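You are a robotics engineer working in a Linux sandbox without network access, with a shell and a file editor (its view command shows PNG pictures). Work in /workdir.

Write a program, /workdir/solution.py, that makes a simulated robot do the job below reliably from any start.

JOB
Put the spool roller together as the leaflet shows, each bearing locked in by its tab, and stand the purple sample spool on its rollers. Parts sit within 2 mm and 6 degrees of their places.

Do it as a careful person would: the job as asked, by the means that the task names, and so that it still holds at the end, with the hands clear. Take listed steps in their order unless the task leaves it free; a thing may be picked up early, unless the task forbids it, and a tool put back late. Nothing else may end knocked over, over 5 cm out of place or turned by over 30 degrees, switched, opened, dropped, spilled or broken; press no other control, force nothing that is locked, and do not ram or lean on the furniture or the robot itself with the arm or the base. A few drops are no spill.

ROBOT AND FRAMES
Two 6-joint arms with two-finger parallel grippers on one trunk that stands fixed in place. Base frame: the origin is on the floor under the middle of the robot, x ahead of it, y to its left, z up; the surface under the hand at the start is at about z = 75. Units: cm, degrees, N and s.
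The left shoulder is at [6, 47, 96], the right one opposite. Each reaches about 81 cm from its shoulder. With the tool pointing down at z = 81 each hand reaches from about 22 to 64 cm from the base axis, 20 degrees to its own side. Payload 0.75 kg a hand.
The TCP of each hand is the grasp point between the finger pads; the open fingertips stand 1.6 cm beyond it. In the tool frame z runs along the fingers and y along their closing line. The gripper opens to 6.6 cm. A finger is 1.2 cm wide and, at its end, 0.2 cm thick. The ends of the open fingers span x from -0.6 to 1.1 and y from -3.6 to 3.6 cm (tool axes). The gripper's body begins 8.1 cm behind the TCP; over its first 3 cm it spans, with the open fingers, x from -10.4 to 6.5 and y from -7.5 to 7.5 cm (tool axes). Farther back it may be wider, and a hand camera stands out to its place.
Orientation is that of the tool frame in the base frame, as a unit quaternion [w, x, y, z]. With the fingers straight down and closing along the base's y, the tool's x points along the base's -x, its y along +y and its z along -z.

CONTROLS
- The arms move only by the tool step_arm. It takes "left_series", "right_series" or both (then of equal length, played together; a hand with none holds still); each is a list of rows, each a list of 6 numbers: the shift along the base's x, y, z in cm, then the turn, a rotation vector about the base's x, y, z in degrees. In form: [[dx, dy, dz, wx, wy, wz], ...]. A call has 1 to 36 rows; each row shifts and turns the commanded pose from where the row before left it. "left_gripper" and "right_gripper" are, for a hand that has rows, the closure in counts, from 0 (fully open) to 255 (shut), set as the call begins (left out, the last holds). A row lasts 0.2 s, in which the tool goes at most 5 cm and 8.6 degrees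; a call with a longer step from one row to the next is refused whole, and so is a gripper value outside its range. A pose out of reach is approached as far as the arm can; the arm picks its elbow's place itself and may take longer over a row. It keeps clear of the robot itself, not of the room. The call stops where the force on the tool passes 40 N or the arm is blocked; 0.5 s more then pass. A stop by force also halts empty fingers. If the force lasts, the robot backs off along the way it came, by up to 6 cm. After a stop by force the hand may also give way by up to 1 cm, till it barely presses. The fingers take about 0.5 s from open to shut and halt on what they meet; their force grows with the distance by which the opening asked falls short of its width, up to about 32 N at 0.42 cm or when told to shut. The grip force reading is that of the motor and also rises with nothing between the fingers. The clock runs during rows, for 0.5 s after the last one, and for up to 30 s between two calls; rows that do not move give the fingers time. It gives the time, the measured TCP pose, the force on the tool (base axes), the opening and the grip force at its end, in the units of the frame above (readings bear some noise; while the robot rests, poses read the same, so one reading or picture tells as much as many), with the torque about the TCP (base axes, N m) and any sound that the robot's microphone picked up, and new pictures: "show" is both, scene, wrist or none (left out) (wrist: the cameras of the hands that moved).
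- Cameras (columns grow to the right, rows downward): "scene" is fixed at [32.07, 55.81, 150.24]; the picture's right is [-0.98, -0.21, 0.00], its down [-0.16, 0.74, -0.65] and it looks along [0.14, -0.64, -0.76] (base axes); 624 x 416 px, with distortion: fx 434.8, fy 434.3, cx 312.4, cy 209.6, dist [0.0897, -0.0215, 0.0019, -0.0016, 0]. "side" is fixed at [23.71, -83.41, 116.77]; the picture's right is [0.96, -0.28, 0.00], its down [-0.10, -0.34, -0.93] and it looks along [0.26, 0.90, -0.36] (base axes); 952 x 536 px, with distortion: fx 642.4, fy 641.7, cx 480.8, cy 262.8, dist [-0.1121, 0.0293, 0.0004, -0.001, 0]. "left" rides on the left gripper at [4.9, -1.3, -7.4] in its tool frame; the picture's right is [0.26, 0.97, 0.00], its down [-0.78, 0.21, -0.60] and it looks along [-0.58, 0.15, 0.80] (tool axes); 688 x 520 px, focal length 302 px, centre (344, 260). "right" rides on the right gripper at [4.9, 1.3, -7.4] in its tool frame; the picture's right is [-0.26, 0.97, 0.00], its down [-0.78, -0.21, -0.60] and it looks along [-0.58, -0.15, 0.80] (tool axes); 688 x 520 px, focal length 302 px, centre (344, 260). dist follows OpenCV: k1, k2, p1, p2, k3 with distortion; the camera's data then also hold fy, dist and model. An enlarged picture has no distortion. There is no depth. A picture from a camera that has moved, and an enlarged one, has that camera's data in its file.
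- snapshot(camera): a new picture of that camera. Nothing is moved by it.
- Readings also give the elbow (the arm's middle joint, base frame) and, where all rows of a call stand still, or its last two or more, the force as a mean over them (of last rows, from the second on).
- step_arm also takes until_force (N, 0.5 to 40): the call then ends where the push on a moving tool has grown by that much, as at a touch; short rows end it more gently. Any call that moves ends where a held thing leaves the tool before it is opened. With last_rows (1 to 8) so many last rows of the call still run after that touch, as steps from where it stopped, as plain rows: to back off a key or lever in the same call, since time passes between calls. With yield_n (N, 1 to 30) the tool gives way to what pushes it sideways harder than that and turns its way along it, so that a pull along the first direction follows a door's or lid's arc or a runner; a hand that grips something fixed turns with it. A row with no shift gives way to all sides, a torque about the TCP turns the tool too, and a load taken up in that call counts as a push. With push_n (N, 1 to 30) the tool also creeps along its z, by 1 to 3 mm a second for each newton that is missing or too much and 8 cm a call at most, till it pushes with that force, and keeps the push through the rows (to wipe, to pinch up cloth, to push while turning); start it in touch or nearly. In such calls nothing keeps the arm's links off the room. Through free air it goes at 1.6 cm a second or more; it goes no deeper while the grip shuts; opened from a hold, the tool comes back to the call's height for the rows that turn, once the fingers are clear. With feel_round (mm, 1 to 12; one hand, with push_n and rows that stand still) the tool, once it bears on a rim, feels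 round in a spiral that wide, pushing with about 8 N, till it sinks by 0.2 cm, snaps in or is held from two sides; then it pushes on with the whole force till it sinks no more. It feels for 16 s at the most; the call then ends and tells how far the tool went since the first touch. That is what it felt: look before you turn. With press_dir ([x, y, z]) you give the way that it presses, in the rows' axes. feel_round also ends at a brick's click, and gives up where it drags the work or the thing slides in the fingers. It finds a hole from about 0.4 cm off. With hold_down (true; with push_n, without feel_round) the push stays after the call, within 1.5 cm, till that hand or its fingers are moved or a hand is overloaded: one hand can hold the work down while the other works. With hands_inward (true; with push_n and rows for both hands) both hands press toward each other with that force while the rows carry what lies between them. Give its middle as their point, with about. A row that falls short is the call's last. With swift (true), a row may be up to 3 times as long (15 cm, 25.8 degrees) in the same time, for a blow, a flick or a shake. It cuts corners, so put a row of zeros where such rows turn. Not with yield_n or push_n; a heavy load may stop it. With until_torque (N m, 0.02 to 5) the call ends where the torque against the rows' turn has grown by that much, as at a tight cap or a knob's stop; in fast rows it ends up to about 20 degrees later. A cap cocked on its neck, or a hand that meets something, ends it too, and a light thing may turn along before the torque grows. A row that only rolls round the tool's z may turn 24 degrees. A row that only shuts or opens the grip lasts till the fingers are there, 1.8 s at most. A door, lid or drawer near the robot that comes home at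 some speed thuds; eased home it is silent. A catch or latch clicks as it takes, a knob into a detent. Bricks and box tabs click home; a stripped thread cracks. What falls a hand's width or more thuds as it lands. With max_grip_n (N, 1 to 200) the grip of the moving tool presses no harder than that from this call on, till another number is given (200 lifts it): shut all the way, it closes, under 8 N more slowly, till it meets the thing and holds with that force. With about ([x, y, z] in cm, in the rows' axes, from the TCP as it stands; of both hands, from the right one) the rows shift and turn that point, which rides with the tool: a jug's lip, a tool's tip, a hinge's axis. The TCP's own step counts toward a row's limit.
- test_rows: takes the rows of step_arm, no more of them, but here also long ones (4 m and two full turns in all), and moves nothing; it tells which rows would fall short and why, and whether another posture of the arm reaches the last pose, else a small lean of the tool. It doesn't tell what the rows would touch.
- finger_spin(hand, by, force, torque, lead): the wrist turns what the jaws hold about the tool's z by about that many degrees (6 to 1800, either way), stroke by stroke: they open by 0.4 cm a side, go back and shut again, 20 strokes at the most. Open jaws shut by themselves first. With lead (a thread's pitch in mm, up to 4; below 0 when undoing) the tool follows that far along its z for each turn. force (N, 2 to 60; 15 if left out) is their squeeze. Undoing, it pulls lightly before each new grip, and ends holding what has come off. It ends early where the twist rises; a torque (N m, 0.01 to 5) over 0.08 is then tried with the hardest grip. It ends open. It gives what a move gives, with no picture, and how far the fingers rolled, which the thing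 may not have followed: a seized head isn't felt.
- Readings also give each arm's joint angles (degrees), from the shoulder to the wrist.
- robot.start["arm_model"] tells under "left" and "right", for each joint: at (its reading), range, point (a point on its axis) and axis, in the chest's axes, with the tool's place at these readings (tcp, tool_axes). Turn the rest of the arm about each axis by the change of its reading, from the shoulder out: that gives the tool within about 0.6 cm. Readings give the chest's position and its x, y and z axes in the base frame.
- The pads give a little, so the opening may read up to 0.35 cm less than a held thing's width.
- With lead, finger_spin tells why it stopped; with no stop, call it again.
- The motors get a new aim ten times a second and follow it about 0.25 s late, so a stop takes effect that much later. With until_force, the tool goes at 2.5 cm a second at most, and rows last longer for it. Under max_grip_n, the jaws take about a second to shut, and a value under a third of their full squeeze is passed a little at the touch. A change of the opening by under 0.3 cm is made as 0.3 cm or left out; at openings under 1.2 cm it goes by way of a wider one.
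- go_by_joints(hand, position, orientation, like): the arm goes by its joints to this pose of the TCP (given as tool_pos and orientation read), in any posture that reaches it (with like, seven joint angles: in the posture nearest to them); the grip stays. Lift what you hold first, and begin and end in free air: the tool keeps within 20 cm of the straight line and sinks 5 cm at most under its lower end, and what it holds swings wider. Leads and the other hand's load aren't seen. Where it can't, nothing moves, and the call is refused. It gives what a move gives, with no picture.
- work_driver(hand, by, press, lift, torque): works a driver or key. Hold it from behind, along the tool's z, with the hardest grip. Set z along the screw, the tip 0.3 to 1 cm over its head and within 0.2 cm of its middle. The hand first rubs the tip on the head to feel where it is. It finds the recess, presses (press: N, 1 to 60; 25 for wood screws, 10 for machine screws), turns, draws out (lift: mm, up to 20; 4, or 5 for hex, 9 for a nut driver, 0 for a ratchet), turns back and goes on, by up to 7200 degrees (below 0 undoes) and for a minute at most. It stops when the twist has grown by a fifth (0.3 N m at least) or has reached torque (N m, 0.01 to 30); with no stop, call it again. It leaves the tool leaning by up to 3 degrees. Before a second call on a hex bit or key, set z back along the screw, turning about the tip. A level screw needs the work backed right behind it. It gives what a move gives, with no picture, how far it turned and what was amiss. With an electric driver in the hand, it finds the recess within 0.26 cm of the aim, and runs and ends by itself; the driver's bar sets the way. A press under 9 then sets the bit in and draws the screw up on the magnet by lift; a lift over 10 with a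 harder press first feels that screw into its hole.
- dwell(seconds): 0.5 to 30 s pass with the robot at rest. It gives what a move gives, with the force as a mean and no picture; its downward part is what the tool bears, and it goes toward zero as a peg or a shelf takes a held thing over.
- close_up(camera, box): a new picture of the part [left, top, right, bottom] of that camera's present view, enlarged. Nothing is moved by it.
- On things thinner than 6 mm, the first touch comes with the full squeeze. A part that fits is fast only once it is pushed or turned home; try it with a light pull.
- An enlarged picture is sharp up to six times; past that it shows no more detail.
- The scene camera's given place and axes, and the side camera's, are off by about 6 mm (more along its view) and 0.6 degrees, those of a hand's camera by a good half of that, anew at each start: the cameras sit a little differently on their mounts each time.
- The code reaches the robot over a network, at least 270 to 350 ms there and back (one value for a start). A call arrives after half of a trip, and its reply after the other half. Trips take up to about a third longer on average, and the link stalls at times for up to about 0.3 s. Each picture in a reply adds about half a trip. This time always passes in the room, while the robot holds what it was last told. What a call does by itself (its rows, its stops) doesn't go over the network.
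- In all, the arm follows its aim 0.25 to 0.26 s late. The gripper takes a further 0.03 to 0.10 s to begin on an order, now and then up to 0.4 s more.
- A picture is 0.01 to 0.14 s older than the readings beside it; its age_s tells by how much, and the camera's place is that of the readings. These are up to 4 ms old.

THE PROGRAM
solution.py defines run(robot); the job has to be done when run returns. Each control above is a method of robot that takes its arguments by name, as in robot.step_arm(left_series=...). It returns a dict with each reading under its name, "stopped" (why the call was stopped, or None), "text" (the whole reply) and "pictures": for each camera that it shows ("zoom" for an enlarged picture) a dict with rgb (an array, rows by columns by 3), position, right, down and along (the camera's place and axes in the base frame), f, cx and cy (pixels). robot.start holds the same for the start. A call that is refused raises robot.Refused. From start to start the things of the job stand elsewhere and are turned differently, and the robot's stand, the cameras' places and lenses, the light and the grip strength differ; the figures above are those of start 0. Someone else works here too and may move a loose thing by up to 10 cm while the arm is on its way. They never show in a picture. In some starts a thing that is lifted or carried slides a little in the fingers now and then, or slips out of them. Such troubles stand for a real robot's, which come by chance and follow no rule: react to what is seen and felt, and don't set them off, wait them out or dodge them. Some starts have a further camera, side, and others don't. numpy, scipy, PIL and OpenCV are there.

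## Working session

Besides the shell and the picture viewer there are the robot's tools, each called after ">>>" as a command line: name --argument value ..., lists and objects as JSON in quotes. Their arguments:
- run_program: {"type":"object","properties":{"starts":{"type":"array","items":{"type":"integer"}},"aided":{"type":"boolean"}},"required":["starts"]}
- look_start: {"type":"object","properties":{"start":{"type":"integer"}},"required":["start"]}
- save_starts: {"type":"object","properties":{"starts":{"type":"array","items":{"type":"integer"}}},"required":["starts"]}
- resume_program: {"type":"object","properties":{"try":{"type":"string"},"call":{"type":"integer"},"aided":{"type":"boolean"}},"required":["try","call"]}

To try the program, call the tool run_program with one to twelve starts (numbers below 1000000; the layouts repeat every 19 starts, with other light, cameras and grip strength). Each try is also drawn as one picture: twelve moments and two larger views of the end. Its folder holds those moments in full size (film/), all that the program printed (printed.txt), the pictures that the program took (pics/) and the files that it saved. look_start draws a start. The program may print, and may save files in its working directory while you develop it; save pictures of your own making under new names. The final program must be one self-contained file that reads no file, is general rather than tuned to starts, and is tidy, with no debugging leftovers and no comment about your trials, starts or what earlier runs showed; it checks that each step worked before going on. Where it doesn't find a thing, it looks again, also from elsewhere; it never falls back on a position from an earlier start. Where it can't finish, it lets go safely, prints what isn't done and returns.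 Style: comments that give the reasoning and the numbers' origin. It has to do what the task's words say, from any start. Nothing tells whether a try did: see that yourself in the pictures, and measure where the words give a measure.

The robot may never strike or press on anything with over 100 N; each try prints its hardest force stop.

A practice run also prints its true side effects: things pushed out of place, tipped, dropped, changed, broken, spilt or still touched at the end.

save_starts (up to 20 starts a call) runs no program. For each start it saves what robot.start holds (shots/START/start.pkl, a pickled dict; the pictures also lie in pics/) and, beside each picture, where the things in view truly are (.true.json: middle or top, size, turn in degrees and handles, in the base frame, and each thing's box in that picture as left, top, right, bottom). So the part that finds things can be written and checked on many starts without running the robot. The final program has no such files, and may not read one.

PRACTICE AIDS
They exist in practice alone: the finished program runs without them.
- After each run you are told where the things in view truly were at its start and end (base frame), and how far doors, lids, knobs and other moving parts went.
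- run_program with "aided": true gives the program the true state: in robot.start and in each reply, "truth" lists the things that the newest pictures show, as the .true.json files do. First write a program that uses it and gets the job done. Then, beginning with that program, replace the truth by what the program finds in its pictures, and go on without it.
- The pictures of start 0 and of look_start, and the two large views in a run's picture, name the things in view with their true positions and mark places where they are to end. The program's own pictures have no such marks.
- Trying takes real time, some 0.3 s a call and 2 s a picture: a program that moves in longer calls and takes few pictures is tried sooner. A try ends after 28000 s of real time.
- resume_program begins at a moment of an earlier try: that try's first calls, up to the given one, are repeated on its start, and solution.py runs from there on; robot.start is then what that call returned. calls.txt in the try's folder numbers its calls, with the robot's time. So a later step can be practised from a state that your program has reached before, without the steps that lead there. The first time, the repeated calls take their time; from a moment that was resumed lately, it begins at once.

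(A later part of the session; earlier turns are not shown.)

```bash
cd /workdir/dev; sed -n 260,581p src/90_job.py
```

```text
            arm.glide(tool(side, *step))
        # A flange that stands on a frame keeps the roller 2.9 cm up.
        if self.offset(arm, place)[2] > 2.3:
            raise Failed('the roller does not go in')
        self.seat(arm, place)

    def cradle(self, arm, place):
        """Set the bearing on its cradle, as far in as the rails let the fingers.

        It goes in just above the cradle and then straight down: dragged, it would turn in the fingers.
        """
        tips = np.vstack([finger_sections(side)[0] for side in (-1, 1)])
        inmost = CRADLE_Y + carry(inv(arm.hold), tips)[:, 1].min()
        # The tips keep 1.3 mm off the rails; more than 1 mm out, the bearing would topple off the cradle's end.
        wanted = np.array([0, np.clip(RAILS_Y + 0.13 - inmost, 0.02, 0.1)])
        arm.move(self.tool_for(arm, place, 0, 0.6, 2.2), rest=1)
        arm.move(self.tool_for(arm, place, 0, 0.5, 0.8), speed=0.8)
        x, y = wanted
        # Each try corrects half of the last one's miss, and is a little easier to satisfy.
        for slack in (0.07, 0.09, 0.11, 0.13, 0.15):
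            arm.glide(self.tool_for(arm, place, x, y, 0.45))
            arm.settle(self.tool_for(arm, place, x, y, 0.45))
            self.lean_on(arm, place, self.tool_for(arm, place, x, y, 0), -0.5 * UP)
            *miss, z = self.offset(arm, place) - (*wanted, 0)
            if z > 0.1:
                self.lean_on(arm, place, self.tool_for(arm, place, x, y, 0), -1.2 * UP)
                *miss, z = self.offset(arm, place) - (*wanted, 0)
            if abs(miss[0]) < 0.3 and -0.2 < miss[1] < slack and z < 2 * slack:
                return
            x, y = np.clip((x, y) - 0.5 * np.array(miss), wanted - 0.2, wanted + 0.2)
        raise Failed('the bearing does not lie in its cradle')

    def corner_in(self, arm, place):
        """Put a tab in: one corner dips in first and finds the frame's face and its post; then the other follows.

        The channel is only 0.5 mm wider and 0.6 mm thicker than the blade, less than the joints scatter.
        """
        def tool(side, x, y, dip, tilt, swing=0.0):
            """The first corner so far toward its post, out and under the rim; the other one raised and swung out."""
            turn = np.array([0, tilt, -swing]) * side
            return self.tool_for(arm, place, x * side, y, RIMS[TAB] - dip, motion=about((1.5 * side, 0, 0), turn))

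        def corner():
            """Where that corner has got to, in the same terms; z is negative under the rim."""
            tab = inv(self.base.T @ place.T) @ arm.tool @ arm.hold
            return carry(tab, (1.5 * side, 0, 0)) * (side, 1, 1) - (1.5, 0, RIMS[TAB])

        # Tilted by 18 degrees, the second corner stays 9 mm higher and so over the rails.
        side = min((1, -1), key=lambda side: strain(arm, tool(side, 0, 0, 0, 18)))
        # How far the tab hangs out of the fingers shows by a touch on top of the frame.
        arm.move(tool(side, -0.4, -TAB_Y, -0.9, 18), speed=1.5)
        arm.settle(tool(side, -0.4, -TAB_Y, -0.9, 18))
        arm.glide(tool(side, -0.4, -TAB_Y, 0.35, 18))
        arm.hold = inv(arm.tool) @ shifted(arm.tool @ arm.hold, -np.clip(corner()[2], -0.2, 0.6) * UP)
        # The corner goes down in the open between the lips, where a miss of 3 mm does no harm.
        arm.glide(tool(side, -0.4, -TAB_Y, -0.6, 18), tool(side, -0.75, 0.45, -0.6, 18), speed=0.6)
        arm.settle(tool(side, -0.75, 0.45, -0.6, 18), carry(arm.hold, (1.5 * side, 0, 0)))
        arm.glide(tool(side, -0.75, 0.45, 0.55, 18), speed=0.35)
        # The frame sways in its slot, by up to 4 mm at the top, before it stops the blade.
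        face = 0.3
        for count in range(6):
            self.lean_on(arm, place, tool(side, -0.75, face - 0.18, 0.55, 18), -0.4 * Y)
            before, face = face, corner()[1]
            # Friction in the joints can feel like the face, so a stop well short of it has to be repeated.
            if face > before - 0.08 and (face < 0.1 or count > 1):
                break
        if not -0.75 < face < 0.35 or corner()[2] > -0.25:
            raise Failed('the tab does not find the face of the frame')
        # 1 N holds the blade to its post; twice that would push the base along.
        hug = np.array([0.9 * side, -0.4, 0])
        self.lean_on(arm, place, tool(side, -0.15, face, 0.55, 18), hug)
        # The second corner clears its post from a tilt of 10 degrees on, if swung from 1 degree in to 2 out.
        for swing in (0.7, 3, -1.5, 5):
            for x, dip, tilt in ((-0.08, 0.42, 10), (-0.03, 0.42, 5), (-0.03, 0.85, 3.5)):
                self.lean_on(arm, place, tool(side, x, face, dip, tilt, swing), hug)
            if corner()[2] < -0.42:
                break
        else:
            raise Failed('the tab does not go in')
        self.lean_on(arm, place, tool(side, 0, face + 0.05, 1.1, 0, swing / 2), -UP)
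        if corner()[2] > -0.75:
            # It stands on the bearing, 5 mm under the rim: lift it, and go down along the rails' lips instead.
            for dip, down in ((0.3, 0), (1.1, 1)):
                self.lean_on(arm, place, tool(side, 0, face + 0.3, dip, 0), (0, 0.6, -down))
        # Outside the lips the blade would be 6 mm from the face.
        if corner()[1] > face + 0.5:
            raise Failed('the tab is not between its rails')
        self.seat(arm, place)

    def seat(self, arm, place):
        """Go down to the seat in steps too short to build up much force, and rock the part if it binds."""
        x, y, top = self.offset(arm, place)
        for z in np.linspace(top, -0.2, 1 + math.ceil(abs(top + 0.2) / 0.8))[1:]:
            arm.glide(self.tool_for(arm, place, x, y, z), speed=0.35)
            if self.offset(arm, place)[2] > z + 0.45:
                break
        # 1.5 N sideways frees the part and is too little to shift the base, which the 6 N hold down.
        for x, y in ((0, 0), (1, 0), (-1, 0), (0, 1), (0, -1), (0, 0)):
            if self.offset(arm, place)[2] < 0.15:
                return
            arm.press(self.base.T[:3, :3] @ (1.5 * x, 1.5 * y, -6))
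        # Less than this may be a slide in the fingers. Drawn out again, a part that is home could
        # wedge and take the whole assembly along; so it is let go, and the picture decides.
        if self.offset(arm, place)[2] > 0.8:
            raise Failed(f'the {place.kind.name} does not go down')

    def build_in(self, group):
        """Put one more part of this group at its place."""
        free, kind = [place for place in group if not place.thing], group[0].kind
        goals = [self.base.T @ place.T for place in free]
        arm = self.holder() or self.fetch(kind, goals)
        place, thing = free[self.bring(arm, goals, RIMS[kind] + 2)], arm.held
        self.line_up(arm, place)
        ways_in = {FRAME: self.end_in, ROLLER: self.tilt_in, BEARING: self.cradle, TAB: self.corner_in,
                   GUIDE: self.straight_in, SPOOL: self.centre_in}
        ways_in[kind](arm, place)
        self.let_go(arm)
        place.thing, thing.seat = thing, place.T
        self.inspect(arm, place)

    def sits(self, arm, place):
        """Whether a picture shows the part at its place, or None if it shows too little of it.

        A bearing may be anywhere along its cradle, and canted. The spool has play between the
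        rollers' flanges, but leans only where it stands on one of them.
        """
        thing, kind, T0 = place.thing, place.kind, self.base.T @ place.T
        picture = arm.picture(thing.centre, thing.shape.radius + 1.1)
        others = self.blockers(arm, picture, thing)
        # With the four deviations allowed below, any other part may be 3 mm or 8 degrees off. The slots
        # leave it less than that, and a part that has not gone in is off by 5 mm or more.
        starts, slide, cant = [np.eye(4)], 0.08, 2
        if kind is BEARING:
            ways = [(y, 0, 0) for y in np.arange(BEARING_Y, 1.9, 0.27)] + [(0.5, *turn) for turn in polygon(0, 13, 8)]
            starts, slide, cant = [pose((x, 0, z), (y - CRADLE_Y) * Y) for y, x, z in ways], 2, 20
        elif kind is FRAME:
            # With one end left on the rim, its other end would still fit.
            starts += [about((5.2 * side, 0, 0), (0, 5.5 * side, 0)) for side in (1, -1)]
        elif kind is SPOOL:
            starts, slide, cant = [pose(at=y * Y) for y in (-0.2, 0, 0.2)], 0.15, 0.6
        fit = picture.best_fit(kind, [T0 @ T for T in starts], [spread([0.05, 0.1, 0.05, 3, 3, 3], T0)], others)

        def believed(view):
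            # In the shade an empty housing is as red as a seal, and has a round edge too.
            return (picture.shows(kind, fit[0], fit[2], others, view)
                    and (kind is not BEARING or picture.steely(fit[0], others)))

        if kind is BEARING and not believed(0):
            # On the cradle it may also lean against the rails, or on the stub.
            slumped = [T0 @ pose((x, 0, z)) for x in (-20, 10, 25, 40) for z in (-25, 0, 25)]
            fit = max(fit, picture.match(kind, slumped, 0.8, others), key=lambda fit: picture.merit(kind, fit, others))
        T, misfit = fuse(T0, spread([0.08, slide, 0.08, cant, cant, cant], T0), *fit[:2])
        if misfit > 4 or not believed(0.3):
            return None if picture.in_view(kind.shape, fit[0], others) < 0.36 else False
        if kind is BEARING:
            thing.seat = inv(self.base.T) @ T
            self.set_base(self.base.T)
        return True

    def inspect(self, arm, place):
        """Check that a part sits at its place, from other sides too if need be; else note where it is."""
        thing, place.unchecked, doubts = place.thing, True, 0
        # First from where the hand is, if that shows enough; then from outside the part's own frame.
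        for turn in (None, -40, 10, -80):
            if turn is None:
                view, hiding = View(arm.tool @ arm.mount), arm.fingers() + self.bodies(thing)
                if norm(view.camera[:3, 3] - thing.centre) > 30 or view.in_view(thing.shape, thing.T, hiding) < 0.25:
                    continue
            else:
                arm = self.facing(thing)
                if not self.view(arm, thing.centre, arm.sight(thing.centre, turn, 38), 14 + 2 * thing.shape.radius):
                    continue
            self.locate(arm, place.anchors)
            verdict = self.sits(arm, place)
            if verdict:
                doubts = 0
                break
            doubts += verdict is False
        place.unchecked = False
        if doubts:
            place.thing, thing.seat = None, None
            if not self.look(arm, thing, 1.5):
                self.find_again(thing)
            raise Failed(f'the {thing.kind.name} does not sit right')

    def stand_by(self, pushers):
        """Bring each hand before the bearing on its side; the nearer one first, as it is in the other's way."""
        for p in sorted(pushers, key=lambda p: norm((p.arm.tool[:3, 3] - self.base.centre)[:2])):
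            self.travel(p.arm, p.tool(*STAND_BY), alone=False)

    def push_home(self, pair):
        """Push two facing bearings in with both hands at once, so that the base stays where it is."""
        pair, pushers = sorted(pair, key=lambda place: -place.thing.centre[1]), []
        self.stand_by([Pusher(arm, place, self.base.T) for arm, place in zip(self.arms, pair)])
        for arm, place in zip(self.arms, pair):
            self.inspect(arm, place)
            pushers.append(Pusher(arm, place, self.base.T))
        self.stand_by(pushers)
        for p in pushers:
            p.choose_spot(*PUSH_ROUNDS[0][:2])
            p.arm.move(p.tool(p.out + 1.6, 1.0), gap=0, rest=3)
            p.arm.move(p.tool(p.out + 0.6), speed=1)
            p.arm.settle(p.tool(p.out + 0.6))
        for height, righting, force in PUSH_ROUNDS:
            least, idle = math.inf, 0
            for p in pushers:
                p.choose_spot(height, righting)
            # Steps of 3 mm along the cradle and of 1.4 mm in the pocket, till two in a row gain nothing.
            while idle < 2:
                out = push(pushers, 0.3 if 1.2 < least < math.inf else 0.14, force if idle else 0.3)
                least, idle = min(least, out), idle + 1 if out > least - 0.04 else 0
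            push(pushers, -0.3, 0)
            if least < BEARING_Y - 0.03:
                break
        for p in pushers:
            p.arm.glide(p.tool(max(1.5, p.tip[1] + 0.5), 0.4), speed=0.5)
            p.arm.move(p.tool(*STAND_BY))
            p.arm.grip(OPEN)
        # The push squeezes the frames too, which may shift the other pair.
        self.inspect_bearings()
        if not all(place.home for place in pair):
            raise Failed('a bearing does not go home')

    def inspect_bearings(self):
        """Measure how far in each bearing is that has been set."""
        for place in self.places:
            if place.kind is BEARING and place.thing:
                self.inspect(self.facing(place.thing), place)

    def get_ready(self):
        """Calibrate the arms and find all parts."""
        for arm in self.arms:
            arm.take_aim()
        for arm in self.arms:
            self.park(arm)
            arm.find_skew()
        self.calibrate()
        self.survey()

    def next_step(self):
        """The first thing in the leaflet's order that is not done, as a function, or None."""
        if not self.trays:
            return self.get_ready
        if not self.base:
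            return self.place_base
        for place in self.places:
            if place.unchecked:
                return functools.partial(self.inspect, self.facing(place.thing), place)
        for group in self.groups:
            if not all(place.thing for place in group):
                return functools.partial(self.build_in, group)
            if not all(place.home for place in group):
                return functools.partial(self.push_home, group)
        return None

    def recover(self, failures):
        """Draw back from where a step failed, and see to a part that is lost or won't go in.

        After every third failure in a row, a held part is laid down, to be taken afresh.
        """
        for arm in self.arms:
            thing, T = arm.held, arm.tool
            if thing and arm.gap < arm.grasp.width / 2:
                arm.put_off()
                thing.T = thing.kind.settled(thing.T, self.floor(thing.centre, thing.kind))
                arm.move(shifted(T, 3 * UP), speed=1)
                self.find_again(thing)
            elif T[2, 3] < TABLE + 9 or clearance(arm.body(T, arm.gap), self.bodies()) < 1:
                arm.move(shifted(T, 3 * UP) if thing else back_off(T, 4), speed=1)
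        if self.holder() and failures % 3 == 0:
            kind = self.holder().held.kind
            self.put_aside(self.holder())
            if kind is TAB and failures:
                # A bearing that has crept out would bar the tab's way.
                self.inspect_bearings()

    def work(self):
        """Do step after step; one that fails is taken up again from what is seen then.

        It gives up after ten failures in a row, which is three fresh grasps, or after thirty in all.
        """
        in_a_row = 0
        for _ in range(30):
            try:
                if in_a_row:
                    self.recover(in_a_row)
                while step := self.next_step():
                    step()
                    in_a_row = 0
                return
            except Exception as trouble:
                print('Trying again:', trouble)
                in_a_row += 1
                if in_a_row > 9:
                    return

    def leave(self):
        """Lay down what a hand still holds, and take both hands out of the way."""
        for _ in range(3):
            try:
                if self.next_step():
                    self.recover(0)
                for arm in sorted(self.arms, key=lambda arm: abs(arm.tool[1, 3])):
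                    self.park(arm)
                return
            except Exception as trouble:
                print('While drawing back:', trouble)

    def undone(self):
        """How many parts of each name are not at their places."""
        return collections.Counter(place.kind.name for place in self.places
                                   if not place.thing or place.unchecked or not place.home)


def run(robot):
    job = Job(robot)
    job.work()
    job.leave()
    if job.undone():
        print('Not in place:', ', '.join(f'{count} x {name}' for name, count in job.undone().items()))
    else:
        print('The spool roller is put together, and the spool stands on its rollers.')
```

```bash
cd /workdir/dev; cat src/70_cell.py; cat dbg.py quiet.py dev.py full.py fn.sh ld.py cp.py | cut -c1-220
```

```text
# ------------------------------------------------------------------------------ Looking and finding

class Failed(Exception):
    """A step did not work."""


class Bench:
    """Both arms and what is known of the things on the bench: moving, looking and finding."""

    def __init__(self, robot):
        self.robot = robot
        self.arms = self.left, self.right = Arm(robot, 'left'), Arm(robot, 'right')
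        self.things, self.trays, self.walls = [], [], [(TRUNK, np.eye(4))]

    def all(self, kind):
        return [thing for thing in self.things if thing.kind is kind]

    def other(self, arm):
        return self.right if arm is self.left else self.left

    def bodies(self, *without):
        """All obstacles as (shape, pose), but for these things and those in the hands."""
        skip = [*without] + [arm.held for arm in self.arms]
        fixtures = [(shape, tray @ T) for tray, members in zip(self.trays, FIXTURES) for shape, T in members]
        return [(t.shape, t.T) for t in self.things if t not in skip] + fixtures + self.walls

    def floor(self, point, kind):
        """The height of what lies under such a part at a point: the base, a tray, or else the bench."""
        if kind is not BASE and any(np.abs(carry(inv(base.T), point)[:2]).max() < 6.5 for base in self.all(BASE)):
            return TABLE + BASE_TOP
        inside = [np.abs(carry(inv(tray), point)[:2] - (0, TRAY_Y)) < (10, 16.5) for tray in self.trays]
        return TRAY_FLOOR if not self.trays or np.all(inside, axis=1).any() else TABLE

    def front(self):
        """The trays' near edge; the bench ends 2 cm before it."""
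        return min([tray[0, 3] for tray in self.trays] or [23]) - 10.2

    def travel(self, arm, goal, alone=True):
        """Go up, across by the joints and down to goal, no higher than clearance needs; an empty hand opens."""
        other = self.other(arm)
        # Hands that are 45 cm apart can't meet with their bodies or forearms.
        if alone and norm(other.tool[:2, 3] - goal[:2, 3]) < 45:
            self.park(other)
        start, others = arm.tool, self.bodies() + other.body(other.tool, other.gap)
        gap, ways = arm.gap if arm.held else OPEN, []
        for height in min(start[2, 3], goal[2, 3]) + np.array([0, 2, 4, 7, 10, 14, 19, 25]):
            high_start, high_goal = (shifted(T, UP * max(0, height - T[2, 3])) for T in (start, goal))
            a, b = arm.joints_for(high_start), arm.joints_for(high_goal)
            n = math.ceil(max(np.abs(b - a).max() / 8, norm(high_goal[:3, 3] - high_start[:3, 3]) / 2, 1))
            path = arm.line(high_start) if high_start[2, 3] > start[2, 3] else []
            path += [a + (b - a) * (i + 1) / n for i in range(n)]
            path += arm.line(goal, high_goal) if high_goal[2, 3] > goal[2, 3] else []
            short = 0.0
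            for T in map(arm.tool_at, path):
                # The arm trails its aim by a good centimetre at speed; near the ends it is slow.
                wanted = min(1.5, 0.3 * norm(T[:3, 3] - start[:3, 3]), 0.3 * norm(T[:3, 3] - goal[:3, 3]))
                short += wanted - clearance(arm.body(T, gap), others, wanted) if wanted > 0.1 else 0
            ways.append((short, path))
            if short < 0.01:
                break
        path = min(ways, key=lambda way: way[0])[1]
        # A row may be 5 cm long; a load goes more gently.
        arm.follow(path, 3.0 if arm.held else 4.0, rest=3, gap=None if arm.held else OPEN)

    def park(self, arm):
        """Take a hand to its own side, high over the bench and clear of all that the other one does."""
        goal = pose(DOWN, (27, 36 * arm.side, 103))
        if norm(arm.tool[:3, 3] - goal[:3, 3]) > 3:
            self.travel(arm, goal, alone=False)

    def view(self, arm, target, way, distance):
        """Bring the camera to about that way and distance from target; gives False if the arm can't."""
        # The target is to show 6 cm beyond the TCP, where the fingers hide nothing.
        eye = arm.mount[:3, 3]
        line = unit(np.array([PAD_X, 0, 6.0]) - eye)
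        poses = []
        for yaw, pitch, roll in itertools.product(range(-180, 180, 20), range(-30, 51, 10), (-25, 0, 25)):
            R = rot((0, 0, yaw)) @ rot((0, -pitch, 0)) @ rot((roll, 0, 0)) @ DOWN
            T = pose(R, target - R @ (eye + line * distance))
            off = angle(-R @ line, way)
            if off < 35 and T[2, 3] > TABLE + 10:
                poses.append((off + 0.1 * abs(roll) + 0.04 * np.abs(arm.joints_for(T) - arm.q).max(), T))
        others = self.bodies()
        for _, T in sorted(poses, key=lambda p: p[0]):
            if arm.room(T) > 2 and clearance(arm.body(T, OPEN), others, 3) >= 3:
                self.travel(arm, T)
                return True
        return False

    def blockers(self, arm, picture, *without):
        """What may hide a thing from this arm's camera."""
        other = self.other(arm)
        return picture.fingers + self.bodies(*without) + other.body(other.tool, other.gap)

    def rested(self, kind, picture, fit, others):
        """A pose seen, made exact by the floor that the part rests on, unless it leans on something."""
        T, info, share = fit
        middle = carry(T, kind.shape.centre)
        resting = kind.settled(T, self.floor(middle, kind))
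        fused, misfit = fuse(resting, spread([2, 2, 0.07, 1, 1, 20]), T, info)
        if misfit < 4:
            return fused
        # Distance is what a picture tells worst: try the pose on the floor that lies on the same sight line.
        low = carry(resting, kind.shape.centre)
        resting = shifted(resting, picture.on_level(picture.project(middle), low[2]) - low)
        fitted, _, fitting = picture.fit(kind.shape, resting, spread([0.3, 0.3, 0.003, 0.1, 0.1, 5]), others, 6, kind)
        as_good = (fitting > share - 0.08 and picture.shows(kind, fitted, fitting, others, 0.35)
                   and not kind.overlaps(fitted, others))
        if as_good or (middle[2] < low[2] - 0.5 and share < 0.85):
            return fitted
        # It leans, then; but it does not reach under its floor.
        foot = min(carry(T, kind.shape.points), key=lambda point: point[2])
        sunk = max(0, self.floor(foot, kind) - foot[2])
        return shifted(T, picture.on_level(picture.project(middle), middle[2] + sunk) - middle)

    def look(self, arm, thing, reach, picture=None):
        """Find a loose thing again within reach of where it was, from where the arm is."""
        kind = thing.kind
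        picture = picture or arm.picture(thing.centre, kind.shape.radius + 0.3 + reach)
        others = self.blockers(arm, picture, thing)
        guesses = [about(thing.centre, (0, 0, yaw)) @ T for yaw in (0, -10, 10)
                   for T in (thing.T, kind.settled(thing.T, self.floor(thing.centre, kind)))]
        T, _, share = fit = picture.match(kind, guesses, reach, others)
        if not picture.shows(kind, T, share, others, 0.35):
            return False
        thing.T = self.rested(kind, picture, fit, others)
        return True

    def look_round(self, arm, thing):
        """Find a thing again, and its tray and neighbours, which the fingers have to pass."""
        picture = arm.picture(thing.centre, thing.shape.radius + 4)
        for i, (tray, members) in enumerate(zip(self.trays, FIXTURES)):
            # The trays are loose, and slip by up to 4 mm when a frame is drawn out of its holder.
            if norm(carry(tray, (0, TRAY_Y, 0)) - thing.centre) < 15:
                holders = joined(TAB, [member for member in members if member[0] is not TRAY])
                others = picture.fingers + [(t.shape, t.T) for t in self.things]
                T, info, share = picture.match(holders, [tray], 0.8, others, 1)
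                if share > 0.6:
                    self.trays[i] = level(fuse(tray, spread([0.4, 0.4, 0.05, 0.3, 0.3, 1]), T, info)[0], TRAY_FLOOR)
        for near in self.things:
            gap = norm(near.centre - thing.centre) - thing.shape.radius - near.shape.radius
            if near is not thing and near.seat is None and gap < 2:
                self.look(arm, near, 0.8, picture)
        return self.look(arm, thing, 1.2)

    def vantage(self, arm, T, shape, U, enough, *without):
        """T, or a pose beside it, from which the camera sees enough of a shape at U past fingers and load."""
        other, gap, seen = self.other(arm), arm.gap if arm.held else OPEN, []
        others = self.bodies() + other.body(other.tool, other.gap)
        for by in [(0, 0, 0)] + [(*p, r / 3) for r in (3, 6, 9) for p in polygon(0, r, 8)]:
            V = shifted(T, by)
            if not seen or (arm.room(V) > 0 and clearance(arm.body(V, gap), others, 0.7) >= 0.7):
                hiding = arm.fingers(V, gap) + arm.load(V) + self.bodies(*without)
                seen.append((View(V @ arm.mount).in_view(shape, U, hiding), V))
                if seen[-1][0] > enough:
                    break
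        return max(seen, key=lambda s: s[0])[1]

    def recognise(self, arm, kind, poses, reach):
        """Take an enlarged picture of a likely place, and note the part if it is there."""
        picture = arm.picture(carry(poses[0], kind.shape.centre), kind.shape.radius + reach)
        others = self.blockers(arm, picture)
        T, _, share = fit = picture.match(kind, poses, reach, others)
        if kind is BASE and share > 0.6:
            # Only the square hole tells the base's two ends apart.
            quarters = [T @ pose((0, 0, turn)) for turn in (0, 90, 180, 270)]
            T, _, share = fit = picture.best_fit(kind, quarters, [LOOSE], others)
        if not picture.shows(kind, T, share, others, 0.55 if kind is BEARING else 0.65):
            return None
        # The floor of the room can pass for a seal or a frame, but its colour does not end at the outline.
        spill = picture.spill(kind, T, others)
        if (kind is BEARING and spill > 0.28) or (kind is FRAME and spill > 0.2 and share < 0.85):
            return None
        T = self.rested(kind, picture, fit, others) if self.trays else T
        # A part that lines up with a known one of its kind is that one, seen again.
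        beyond = 2 * carry(T, kind.inside) - picture.camera[:3, 3]
        if (picture.hidden(beyond, [(t.shape, t.T) for t in self.all(kind)]).mean() > 0.35
                or kind.overlaps(T, [(t.shape, t.T) for t in self.things])):
            return None
        self.things.append(Thing(kind, T))
        return self.things[-1]

    def scan(self, arm, target, kinds, radius=13):
        """Look for the missing parts of these kinds in a picture round target."""
        picture = arm.picture(target, radius)
        hands = self.blockers(arm, picture, *self.things)
        # The trays are found by the frames, which stand upright in their holders till they are taken.
        rests = None if self.trays else 1
        for kind in self.missing(kinds):
            for pixel in picture.candidates(kind):
                floor = self.floor(picture.on_level(pixel, TABLE + BASE_TOP + kind.height / 2), kind)
                middle = picture.on_level(pixel, floor + kind.height / 2)
                # The floor of the room, in front of the bench, is reddish too.
                if (not self.missing([kind]) or middle[0] < self.front() - 2 or norm((middle - target)[:2]) > radius
                        or picture.hidden(middle[None], [(t.shape, t.T) for t in self.things] + hands)[0]):
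                    continue
                others = self.blockers(arm, picture)
                poses = kind.poses((*middle[:2], floor), 12, rests)
                T, _, share = picture.match(kind, poses, 0.6 * kind.shape.radius + 0.4, others)
                # A hint is enough here, as the enlarged picture decides.
                if (share > 0.55 and picture.in_view(kind.shape, T, others) > 0.3
                        and picture.coloured(kind, T, others) > (0.1 if kind.painted else 0.45)):
                    poses = kind.poses((*carry(T, kind.shape.centre)[:2], floor), 12, rests)
                    self.recognise(arm, kind, [T] + poses, 0.3 * kind.shape.radius + 0.5)

    def missing(self, kinds=PARTS):
        """Those of the kinds of which fewer parts are known than the leaflet lists."""
        return [kind for kind in kinds if len(self.all(kind)) < PARTS[kind]]

    def hunt(self, kinds, targets, radius=13, distance=30, rounds=4):
        """Look at these places, from a new side in each round, till no part of these kinds is missing."""
        for turn, target in itertools.product(range(rounds), targets):
            if not self.missing(kinds):
                break
            for arm in sorted(self.arms, key=lambda arm: (bool(arm.held), norm(target - arm.shoulder))):
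                if self.view(arm, target, arm.sight(target, (-45, 135, 10, 80)[turn], 25), distance):
                    self.scan(arm, target, kinds, radius)
                    break
        return not self.missing(kinds)

    def find_again(self, thing):
        """Hunt for a thing that is not where it was: there first, then in wider and wider rings."""
        self.things.remove(thing)
        middle, known = np.r_[thing.centre[:2], TABLE + 1], list(self.things)
        # A picture covers 13 cm round its target, and someone may have moved the thing by 10.
        for radius, count in ((0, 1), (9, 4), (20, 8)):
            targets = [np.maximum(middle + np.r_[p, 0], (self.front() + 4, -99, 0)) for p in polygon(0, radius, count)]
            if self.hunt([thing.kind], targets, rounds=2):
                found = min((t for t in self.things if t not in known), key=lambda t: norm(t.centre - middle))
                thing.T = found.T
                self.things[self.things.index(found)] = thing
                return
        raise Failed(f'a {thing.kind.name} is not to be found')

    def calibrate(self):
        """Find the two frames, and from many views of them what each arm's readings are off by."""
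        # Together these wide views cover all of the bench that the hands reach.
        places = ((42, 14), (42, -18), (50, 0), (34, 0), (42, 28), (42, -32))
        if not self.hunt([FRAME], [np.array([x, y, TABLE + 3.0]) for x, y in places], radius=22, distance=40):
            raise Failed('the two side frames are not to be found')
        frames = sorted(self.all(FRAME), key=lambda frame: -frame.centre[1])
        calibration, marks = Calibration(self.arms), {}
        # Views are (turn, tilt, distance). Eight with the hand turned and tilted in all ways fix an
        # arm's errors; two of the other arm's frame then put both arms into the same world.
        own = ((0, 30, 24), (50, 20, 19), (100, 40, 26), (75, 5, 22),
               (30, 50, 24), (-20, 10, 30), (-70, 25, 22), (-120, 10, 20))
        across = ((0, 35, 36), (-30, 40, 40))
        for arm, frame, views in ((self.left, frames[0], own), (self.right, frames[1], own),
                                  (self.right, frames[0], across), (self.left, frames[1], across)):
            good = 0
            for turn, tilt, distance in views * 2:
                if good == len(views):
                    break
                if not self.view(arm, frame.centre, arm.sight(frame.centre, -turn, tilt), distance):
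                    continue
                # Till two views are in, the hand's error of up to 6 degrees puts the frame 3 cm off.
                reach = 3.5 if good < 2 else 1.2
                picture = arm.picture(frame.centre, 5.3 + reach)
                turned = [about(frame.centre, (0, 0, yaw)) @ frame.T for yaw in (-10, -5, 0, 5, 10)]
                T, _, share = picture.match(FRAME, turned, reach, picture.fingers, 3)
                T, info, share = picture.fit(FRAME.shape, T, spread([1, 1, 1, 4, 4, 4]),
                                             picture.fingers + [(FRAME_HOLDER, T)], 5)
                if share < SURE:
                    before = frame.centre
                    self.find_again(frame)
                    # A frame that someone has moved is a new mark.
                    if norm(frame.centre - before) > (4 if good < 2 else 1):
                        marks.pop(frame, None)
                    continue
                if frame not in marks:
                    marks[frame] = calibration.add_mark(FRAME.settled(T, TRAY_FLOOR))
                calibration.add_view(arm, marks[frame], picture.camera, T, info, spread([0.015] * 3 + [0.08] * 3))
                calibration.solve()
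                for thing, mark in marks.items():
                    thing.T = calibration.marks[mark][0]
                good += 1
                if views is own and good in (6, 8):
                    self.view_fingers(arm, calibration, 3.0 if good == 6 else OPEN)
            if good < len(views) // 2:
                raise Failed(f'the {arm.name} camera has too few good views of a frame')
        self.trays = [level(frame.T, TRAY_FLOOR) for frame in frames]
        self.walls.append((CLUTTER, pose(at=(max(tray[0, 3] for tray in self.trays), 0, 0))))

    def view_fingers(self, arm, calibration, gap):
        """The fingertips in the picture tell where the camera sits on the hand."""
        if gap < OPEN:
            arm.grip(gap)
        picture = arm.picture(carry(arm.tool, (0.3, 0, 0.6)), max(2.4, 0.375 * gap + 1))
        T, info, share = picture.fit(fingertips_shape(arm.gap), arm.tool, spread([0.15] * 3 + [0.4] * 3), reach=12)
        if share > 0.8:
            # So small a shape tells its place well, but hardly its turn.
            calibration.add_view(arm, None, picture.camera, T, info, spread([0.01, 0.01, 0.03, 0.4, 0.4, 0.4]))
            calibration.solve()

    def survey(self):
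        """Find all parts that are missing: on the trays, and the base between them."""
        between = (self.trays[0][:3, 3] + self.trays[1][:3, 3]) / 2
        # Two pictures cover a tray. Only what is still missing then is sought from other sides, and farther off.
        for tray in self.trays[::-1]:
            self.hunt(PARTS, [carry(tray, (0, y, 1)) for y in (21, 9)], rounds=1)
        self.hunt([BASE], [between + (x, y, 1) for x, y in ((6, 0), (14, 0), (6, 7), (6, -7))], 18, 34)
        targets = [carry(tray, (0, y, 1)) for tray in self.trays[::-1] for y in (10, 22)]
        if not self.hunt(PARTS, targets):
            self.hunt(PARTS, [t + (x, 0, 0) for t in [between] + targets for x in (-9, 9)], rounds=2)
        if self.missing():
            raise Failed('not to be found: ' + ', '.join(kind.name for kind in self.missing()))


import pickle, time
np.set_printoptions(precision=2, suppress=True, linewidth=170)
def draw(pic,items,others=(),im=None,col=(0,255,0)):
    if im is None: im=np.uint8((pic.rgb[:,:,::-1]/255.)**.75*255).copy()
    for shape,T in items:
        P,u,n=pic.outline(shape,T,others)
        for p,m in zip(u-0.5,n):
            t=np.array([m[1],-m[0]])*1.2
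            cv2.line(im,tuple(np.int32((p-t)*16)),tuple(np.int32((p+t)*16)),col,1,cv2.LINE_AA,4)
    return im
def heading(T): return math.atan2(T[1,0],T[0,0])/RAD
_log=open('log.txt','a',buffering=1)
_print=print
def print(*a): _print(*a,file=_log)
# ---- dev helpers
import traceback,os,sys
class Proxy:
    def __init__(s,robot): s.r=robot; s.start=robot.start; s.Refused=robot.Refused; s.n=0; s.t=0; s.pics=0
    def __getattr__(s,k):
        f=getattr(s.r,k)
        def g(**a):
            s.n+=1; r=f(**a); s.t=r.get('t',s.t); s.pics+=k in('snapshot','close_up')
            snd=[l for l in r.get('text','').split('\n') if any(w in l.lower() for w in ('click','sound','hear','thud','snap'))]
            if snd and k=='step_arm': print('   SOUND',s.n,snd)
            if r.get('stopped'): print('   STOPPED',s.n,r['stopped'])
            for l in r.get('text','').split('\n'):
                if 'out of reach' in l: print('   SHORT',s.n,l[:170])
            return r
        return g
KINDS={k.name:k for k in PARTS}
NP=[0]; LAST={}; JOB=[]
def keep(name,pic,items=(),others=(),raw=False):
    NP[0]+=1; n=f'p{NP[0]:03d}_{name}'
    cv2.imwrite(n+'.jpg',draw(pic,items,others),[1,85])
    if raw: cv2.imwrite(n+'.png',pic.rgb[:,:,::-1]); pickle.dump(dict(f=pic.f,cx=pic.centre[0],cy=pic.centre[1],camera=pic.camera,fingers=[T for _,T in pic.fingers],T=[T for _,T in items]),open(n+'.pkl','wb'))
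    return n
def places(b): return [b.foot]+[p for g in b.groups for p in g]
def checkpoint(b,name=''):
    ix=lambda t: b.things.index(t) if t in b.things else None
    pickle.dump(dict(n=b.robot.n,arms=[dict(errors=a.errors,aim=a.aim,sag=a.sag,esag=a.empty_sag,drawn=a.drawn_mount,skew=a.skew,held=ix(a.held),hold=a.hold,grasp=a.grasp and tuple(a.grasp),q=a.q,gap=a.gap) for a in b.ar
        things=[(t.kind.name,t.T,t.seat) for t in b.things],trays=b.trays,places=[ix(p.thing) for p in places(b)]),open(f'cp_{b.robot.n}.pkl','wb'))
    print('== CP',b.robot.n,name,'t %.0f cpu %.0f pics %d'%(b.robot.t,time.process_time(),b.robot.pics))
def restore(cls,robot,path):
    d=pickle.load(open(path,'rb')); robot.n=d['n']
    pics={a:dict(right=(1,0,0),down=(0,1,0),along=(0,0,1),position=(0,0,0)) for a in('left','right')}
    st=dict(robot.start,pictures=pics)
    for a,s in zip(('left','right'),d['arms']):
        for k,v in (('_orientation',(0,0,1,0)),('_tool_pos',(35,0,100)),('_finger_gap',s.get('gap',OPEN)),('_contact_force',(0,0,0))): st.setdefault(a+k,v)
    robot.start=st; b=cls(robot)
    b.things=[Thing(KINDS[k],T) for k,T,c in d['things']]; b.trays=d['trays']
    b.walls.append((CLUTTER, pose(at=(max(tray[0, 3] for tray in b.trays), 0, 0))))
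    for t,x in zip(b.things,d['things']): t.seat=x[2]
    for p,i in zip(places(b),d.get('places',[])):
        if i is not None:
            p.thing=b.things[i]
    for a,s in zip(b.arms,d['arms']):
        a.drawn_mount=s['drawn']; a.skew=s.get('skew',np.zeros(3)); a.set_errors(s['errors']); a.aim=s['aim']; a.sag=s['sag']; a.empty_sag=s.get('esag',s['sag']); a.hold=s['hold']; a.held=None if s['held'] is None else b
        a.grasp=s.get('grasp') and Grasp(*s['grasp'])
    return b
def wrap(cls,name,after=None,before=None):
    f=getattr(cls,name)
    def g(self,*a,**k):
        if before: before(self,*a,**k)
        try: r=f(self,*a,**k)
        except Failed:
            if after and name in('see_hold','inspect'): after(self,'FAIL',*a,**k)
            raise
        if after: after(self,r,*a,**k)
        return r
    setattr(cls,name,g)
def _bf(pic,r,kind,starts,cov,others):
    if len(starts)==28: LAST['alt']=(round(r[2],2),round(pic.merit(kind,r,others),2)); return
    LAST['alt']=''; LAST.update(prev=LAST.get('share',0),pic=pic,kind=kind,shape=kind.shape,T=r[0],share=r[2],others=others,start=starts[-1])
wrap(Picture,'best_fit',_bf)
def last(name,raw=False):
    L=LAST; return 'sp %.2f sh %.2f vw %.2f col %.2f '%(L['pic'].spill(L['kind'],L['T'],L['others']),L['share'],L['pic'].in_view(L['shape'],L['T'],L['others']),L['pic'].coloured(L['kind'],L['T'],L['others']))+keep(name,L
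lean=lambda T: round(angle(T[:3,2],-UP))
wrap(Bench,'recognise',lambda b,r,arm,kind,*a: print('  recognise',arm.name,kind.name,'YES' if r else 'no',carry(LAST['T'],kind.shape.centre),last('rec_'+kind.name+('_y' if r else '_n'))))
wrap(Bench,'scan',lambda b,r,arm,target,*a: print('  scan',arm.name,target,'t %.0f cpu %.0f'%(b.robot.t,time.process_time()),[k.name for k in b.missing()]))
wrap(Calibration,'solve',lambda c,r: print('  cal',c.views[-1][0].name,c.views[-1][2],'mis %.1f max %.1f'%(r[-1],r.max())))
wrap(Bench,'view',lambda b,r,arm,target,way,d: r or print('  no view',arm.name,target,way,d))
wrap(Bench,'look',lambda b,r,arm,thing,reach,picture=None: (picture is None) and print('  look',thing.kind.name,r,thing.centre,apart(thing.T,LAST['was']),last('look_'+thing.kind.name)),lambda b,arm,thing,*a: LAST.update(
wrap(Bench,'find_again',None,lambda b,t: print('  FIND AGAIN',t.kind.name,t.centre))
wrap(Hands,'take',lambda b,r,p: print('  took gap %.2f'%p.arm.gap,'miss',apart(inv(p.arm.hold),p.grasp.pose)),lambda b,p: print(' take',b.robot.n,p.arm.name,p.thing.kind.name,'cost %.1f w %.2f gap %.2f lean'%(p.cost,p.gr
wrap(Hands,'see_hold',lambda b,r,arm: print('  hold',b.robot.n,r,apart(arm.hold,LAST['hold']),'raw',apart(inv(arm.tool)@LAST['T'],LAST['hold']),'lean',lean(arm.tool),LAST['alt'],last('hold')),lambda b,arm: LAST.update(ho
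wrap(Hands,'drag',lambda b,r,base,goal: print('  dragged',base.centre,heading(base.T)),lambda b,base,goal: print(' drag',b.robot.n,base.centre,heading(base.T)))
wrap(Hands,'put_down',None,lambda b,arm,spots: print(' put_down',b.robot.n,arm.held.kind.name,spots[0][:3,3]))
wrap(Job,'see_assembly',lambda b,r,arm,*a: print('  assembly',b.robot.n,arm.name,bool(r),apart(b.base.T,LAST['base']),'z %.2f'%b.base.T[2,3],'whole %.2f'%LAST['prev'],last('asm')),lambda b,*a: LAST.update(base=b.base.T))
def _full(b,arm,place): return apart(inv(b.base.T@place.T)@arm.tool@arm.hold,np.eye(4))
CUR={}
wrap(Arm,'take_aim',None,lambda a: print('  take_aim',a.robot.n,a.name,'q',a.q,'slack',a.aim-a.q-a.droop(a.q),'sag',a.sag))
wrap(Arm,'grip',lambda a,r,gap: gap==0 and print('  shut %.2f'%a.gap))
wrap(Job,'seat',None,lambda b,*a: print('  seat',b.robot.n))
for _n in ('centre_in','end_in','tilt_in','cradle','corner_in'): wrap(Job,_n,lambda b,*a: CUR.clear(),(lambda n: lambda b,arm,place: (CUR.update(b=b,place=place),print(' ',n,b.robot.n)))(_n))
def _after(tag): return lambda arm,*a,**k: CUR and arm.held and print('    ',tag,arm.robot.n,_full(CUR['b'],arm,CUR['place']),'F',np.round(arm.force,1))
wrap(Arm,'glide',_after('glide')); wrap(Arm,'press',_after('press')); wrap(Job,'lean_on',lambda b,r,arm,*a: _after('lean ')(arm))
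wrap(Job,'recover',None,lambda b,n: (CUR.clear(),print('  recover',b.robot.n,[(round(a.gap,2),apart(inv(LAST['G'])@a.tool,np.eye(4))) for a in b.arms if a is LAST.get('taker')])))
wrap(Hands,'take',None,lambda b,p: LAST.update(G=p.thing.T@p.grasp.pose,taker=p.arm))
def _col(pic,r,kind,T,others=(),unseen=0.0):
    if unseen and sys._getframe(2).f_code.co_name=='take': print('  last look %.2f'%r,keep('lastlook',pic,[(kind.shape,T)],others))
wrap(Picture,'coloured',_col)
wrap(Job,'sits',lambda b,r,arm,place: print('  sits',b.robot.n,arm.name,place.kind.name,r,apart(inv(b.base.T@place.T)@LAST['T'],np.eye(4)),'out %.2f'%place.out if place.kind is BEARING else '',last('sits')))
_push=push
def push(ps,step,force):
    r=_push(ps,step,force); print('     push',step,force,'-> %.2f'%r,*[p.tip for p in ps],*[np.round(p.arm.force,1) for p in ps]); return r
wrap(Job,'next_step',lambda b,r: checkpoint(b,r and (r.__name__ if not hasattr(r,'func') else r.func.__name__+' '+(r.args[-1] if r.func.__name__=='inspect' else r.args[0][0]).kind.name)))
def finish(b,f):
    try: f()
    except BaseException: print(traceback.format_exc())
    NF[0]=-99; b.leave(); print('undone',dict(b.undone()))
    print('END t %.0f cpu %.0f calls %d pics %d'%(b.robot.t,time.process_time(),b.robot.n,b.robot.pics),'built',len(b.built()))
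NF=[0]
def _abort(b,n):
    NF[0]+=1
    if NF[0]>0 and (NF[0]>9 or n>6 or b.robot.t>2600): raise KeyboardInterrupt('dev abort')
wrap(Job,'recover',None,_abort)
_p2=print
def print(*a):
    _p2(*a)
    if a and a[0] in ('Trying again:','While drawing back:') and not isinstance(a[1],(Failed,Stopped)): _p2(traceback.format_exc())
wrap(Job,'straight_in',lambda b,r,arm,place: place.kind is GUIDE and CUR.clear(),lambda b,arm,place: (CUR.update(b=b,place=place),print('  straight_in',b.robot.n)))
def _lg(b,arm):
    if arm.held.kind is SPOOL and arm.held.centre[2]>0: CUR.update(b=b,place=b.places[-1]) if b.base else None
wrap(Hands,'let_go',lambda b,r,arm: CUR.clear(),_lg)
wrap(Arm,'grip',lambda a,r,gap: _after('open ')(a))
wrap(Arm,'find_skew',lambda a,r: print('  skew',a.name,np.round(a.skew,3).tolist(),np.round(a.drawn_mount[:3,3],3).tolist()))
def run(robot):
    b=Job(Proxy(robot))
    finish(b,b.work)
sh_ () 
{ 
    awk -v a="== CP $2 " -v b="== CP $3 " 'index($0,b)==1{exit} index($0,a)==1{f=1} f' $1/log.txt | sed 's/  */ /g; s/\[ /[/g' | cut -c1-175
}
import sys,json,glob; sys.path.insert(0,'/workdir/dev')
exec(open('/workdir/dev/lib.py').read()); exec(open('/workdir/dev/dbg.py').read())
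_src=open('/workdir/dev/dev.py').read(); exec(_src[:_src.index('def wrap')])
START=pickle.load(open('/workdir/shots/0/start.pkl','rb'))
class R: start=START; n=0; Refused=KeyError
def load(run,cp): return restore(Job,R(),f'/workdir/runs/{run}/cp_{cp}.pkl')
def pic(arm,run,n,gap=None):
    p,=glob.glob(f'/workdir/runs/{run}/pics/{n}_*.json'); raw=json.load(open(p)); raw['rgb']=cv2.imread(p[:-4]+'png')[:,:,::-1].copy()
    arm.q=arm.solve(shifted(camera_pose(raw),arm.skew)@inv(arm.drawn_mount))
    if gap: arm.gap=gap
    return Picture(raw,arm.tool@arm.mount,arm.fingers()+arm.load(arm.tool))
def picno(run,n):
    k=sum(1 for l in open(f'/workdir/runs/{run}/calls.txt') if l.split()[0].isdigit() and int(l.split()[0])<=n and l.split()[-1] in('close_up','snapshot'))
    return sorted((f.split('/')[-1].split('_')[0] for f in glob.glob(f'/workdir/runs/{run}/pics/*.json') if '/000_' not in f),key=int)[k-1]
import pickle,sys
from lib import *
def heading(T): return math.atan2(T[1,0],T[0,0])/RAD
np.set_printoptions(precision=2,suppress=True,linewidth=170)
KINDS={k.name:k for k in PARTS}
d=pickle.load(open(sys.argv[1],'rb'))
for k,T,s in d['things']:
    if len(sys.argv)<3 or k in sys.argv[2:]: print(k,carry(T,KINDS[k].shape.centre),'up',T[2,:3],'built' if s is not None else '')
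print([ (t[:3,3],round(heading(t),1)) for t in d['trays']])
```

```bash
cd /workdir/runs; ls 048_start174/pics/*.png | sed 's/.*\///' | sort -n | tail -42 | tr '\n' ' '; echo; tail -100 048_start174/calls.txt | awk '{printf "%s:%s:%s ", $1,$2,$NF}' | cut -c1-2500; echo; cat 048_start174/printed.txt | head -5
```

```text
647_zoom.png 651_zoom.png 652_zoom.png 655_zoom.png 656_zoom.png 659_zoom.png 666_zoom.png 667_zoom.png 688_zoom.png 689_zoom.png 693_zoom.png 694_zoom.png 697_zoom.png 704_zoom.png 714_zoom.png 716_zoom.png 717_zoom.png 720_zoom.png 728_zoom.png 729_zoom.png 752_zoom.png 753_zoom.png 758_zoom.png 759_zoom.png 761_zoom.png 762_zoom.png 764_zoom.png 765_zoom.png 767_zoom.png 768_zoom.png 770_zoom.png 771_zoom.png 774_zoom.png 775_zoom.png 777_zoom.png 778_zoom.png 780_zoom.png 781_zoom.png 783_zoom.png 784_zoom.png 788_zoom.png 789_zoom.png 
630:1391.6:close_up 631:1392.8:go_by_joints 632:1400.1:step_arm 633:1403.9:step_arm 634:1404.2:close_up 635:1404.9:close_up 636:1407.5:step_arm 637:1410.2:step_arm 638:1410.5:close_up 639:1412.5:step_arm 640:1414.2:step_arm 641:1416.1:step_arm 642:1418.7:step_arm 643:1422.5:step_arm 644:1422.8:close_up 645:1425.1:step_arm 646:1426.3:step_arm 647:1427.5:step_arm 648:1428.7:step_arm 649:1430.7:step_arm 650:1432.3:step_arm 651:1434.2:step_arm 652:1437.2:step_arm 653:1439.0:step_arm 654:1439.3:close_up 655:1445.2:step_arm 656:1445.5:close_up 657:1446.3:close_up 658:1448.9:step_arm 659:1451.5:step_arm 660:1451.8:close_up 661:1453.8:step_arm 662:1455.0:step_arm 663:1456.2:step_arm 664:1458.0:step_arm 665:1459.9:step_arm 666:1462.3:step_arm 667:1470.3:step_arm 668:1470.6:close_up 669:1471.4:close_up 670:1475.4:step_arm 671:1476.6:step_arm 672:1477.8:step_arm 673:1480.2:step_arm 674:1482.4:step_arm 675:1484.5:step_arm 676:1486.5:step_arm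 677:1488.5:step_arm 678:1490.5:step_arm 679:1492.5:step_arm 680:1494.5:step_arm 681:1496.7:step_arm 682:1498.7:step_arm 683:1500.7:step_arm 684:1502.7:step_arm 685:1504.5:step_arm 686:1506.1:step_arm 687:1507.7:step_arm 688:1509.5:step_arm 689:1512.5:step_arm 690:1514.3:step_arm 691:1514.7:close_up 692:1516.0:close_up 693:1517.3:go_by_joints 694:1523.8:step_arm 695:1531.9:step_arm 696:1532.9:step_arm 697:1533.2:close_up 698:1534.2:close_up 699:1536.7:step_arm 700:1537.0:close_up 701:1538.0:close_up 702:1540.4:step_arm 703:1540.7:close_up 704:1541.7:close_up 705:1544.2:step_arm 706:1544.5:close_up 707:1545.5:close_up 708:1548.0:step_arm 709:1548.3:close_up 710:1549.4:close_up 711:1551.3:go_by_joints 712:1553.0:step_arm 713:1553.3:close_up 714:1554.4:close_up 715:1556.9:step_arm 716:1557.2:close_up 717:1558.2:close_up 718:1560.7:step_arm 719:1561.0:close_up 720:1562.1:close_up 721:1564.6:step_arm 722:1564.9:close_up 723:1566.0:close_up 724:1567.9:go_by_joints 725:1569.5:step_arm 726:1569.8:close_up 727:1570.9:close_up 728:1579.8:step_arm 729:1580.8:step_arm 

Trying again: the tab does not find the face of the frame
Trying again: the tab does not sit right
Trying again: no grasp suits the tab
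Trying again: no grasp suits the tab
Trying again: no grasp suits the tab
```

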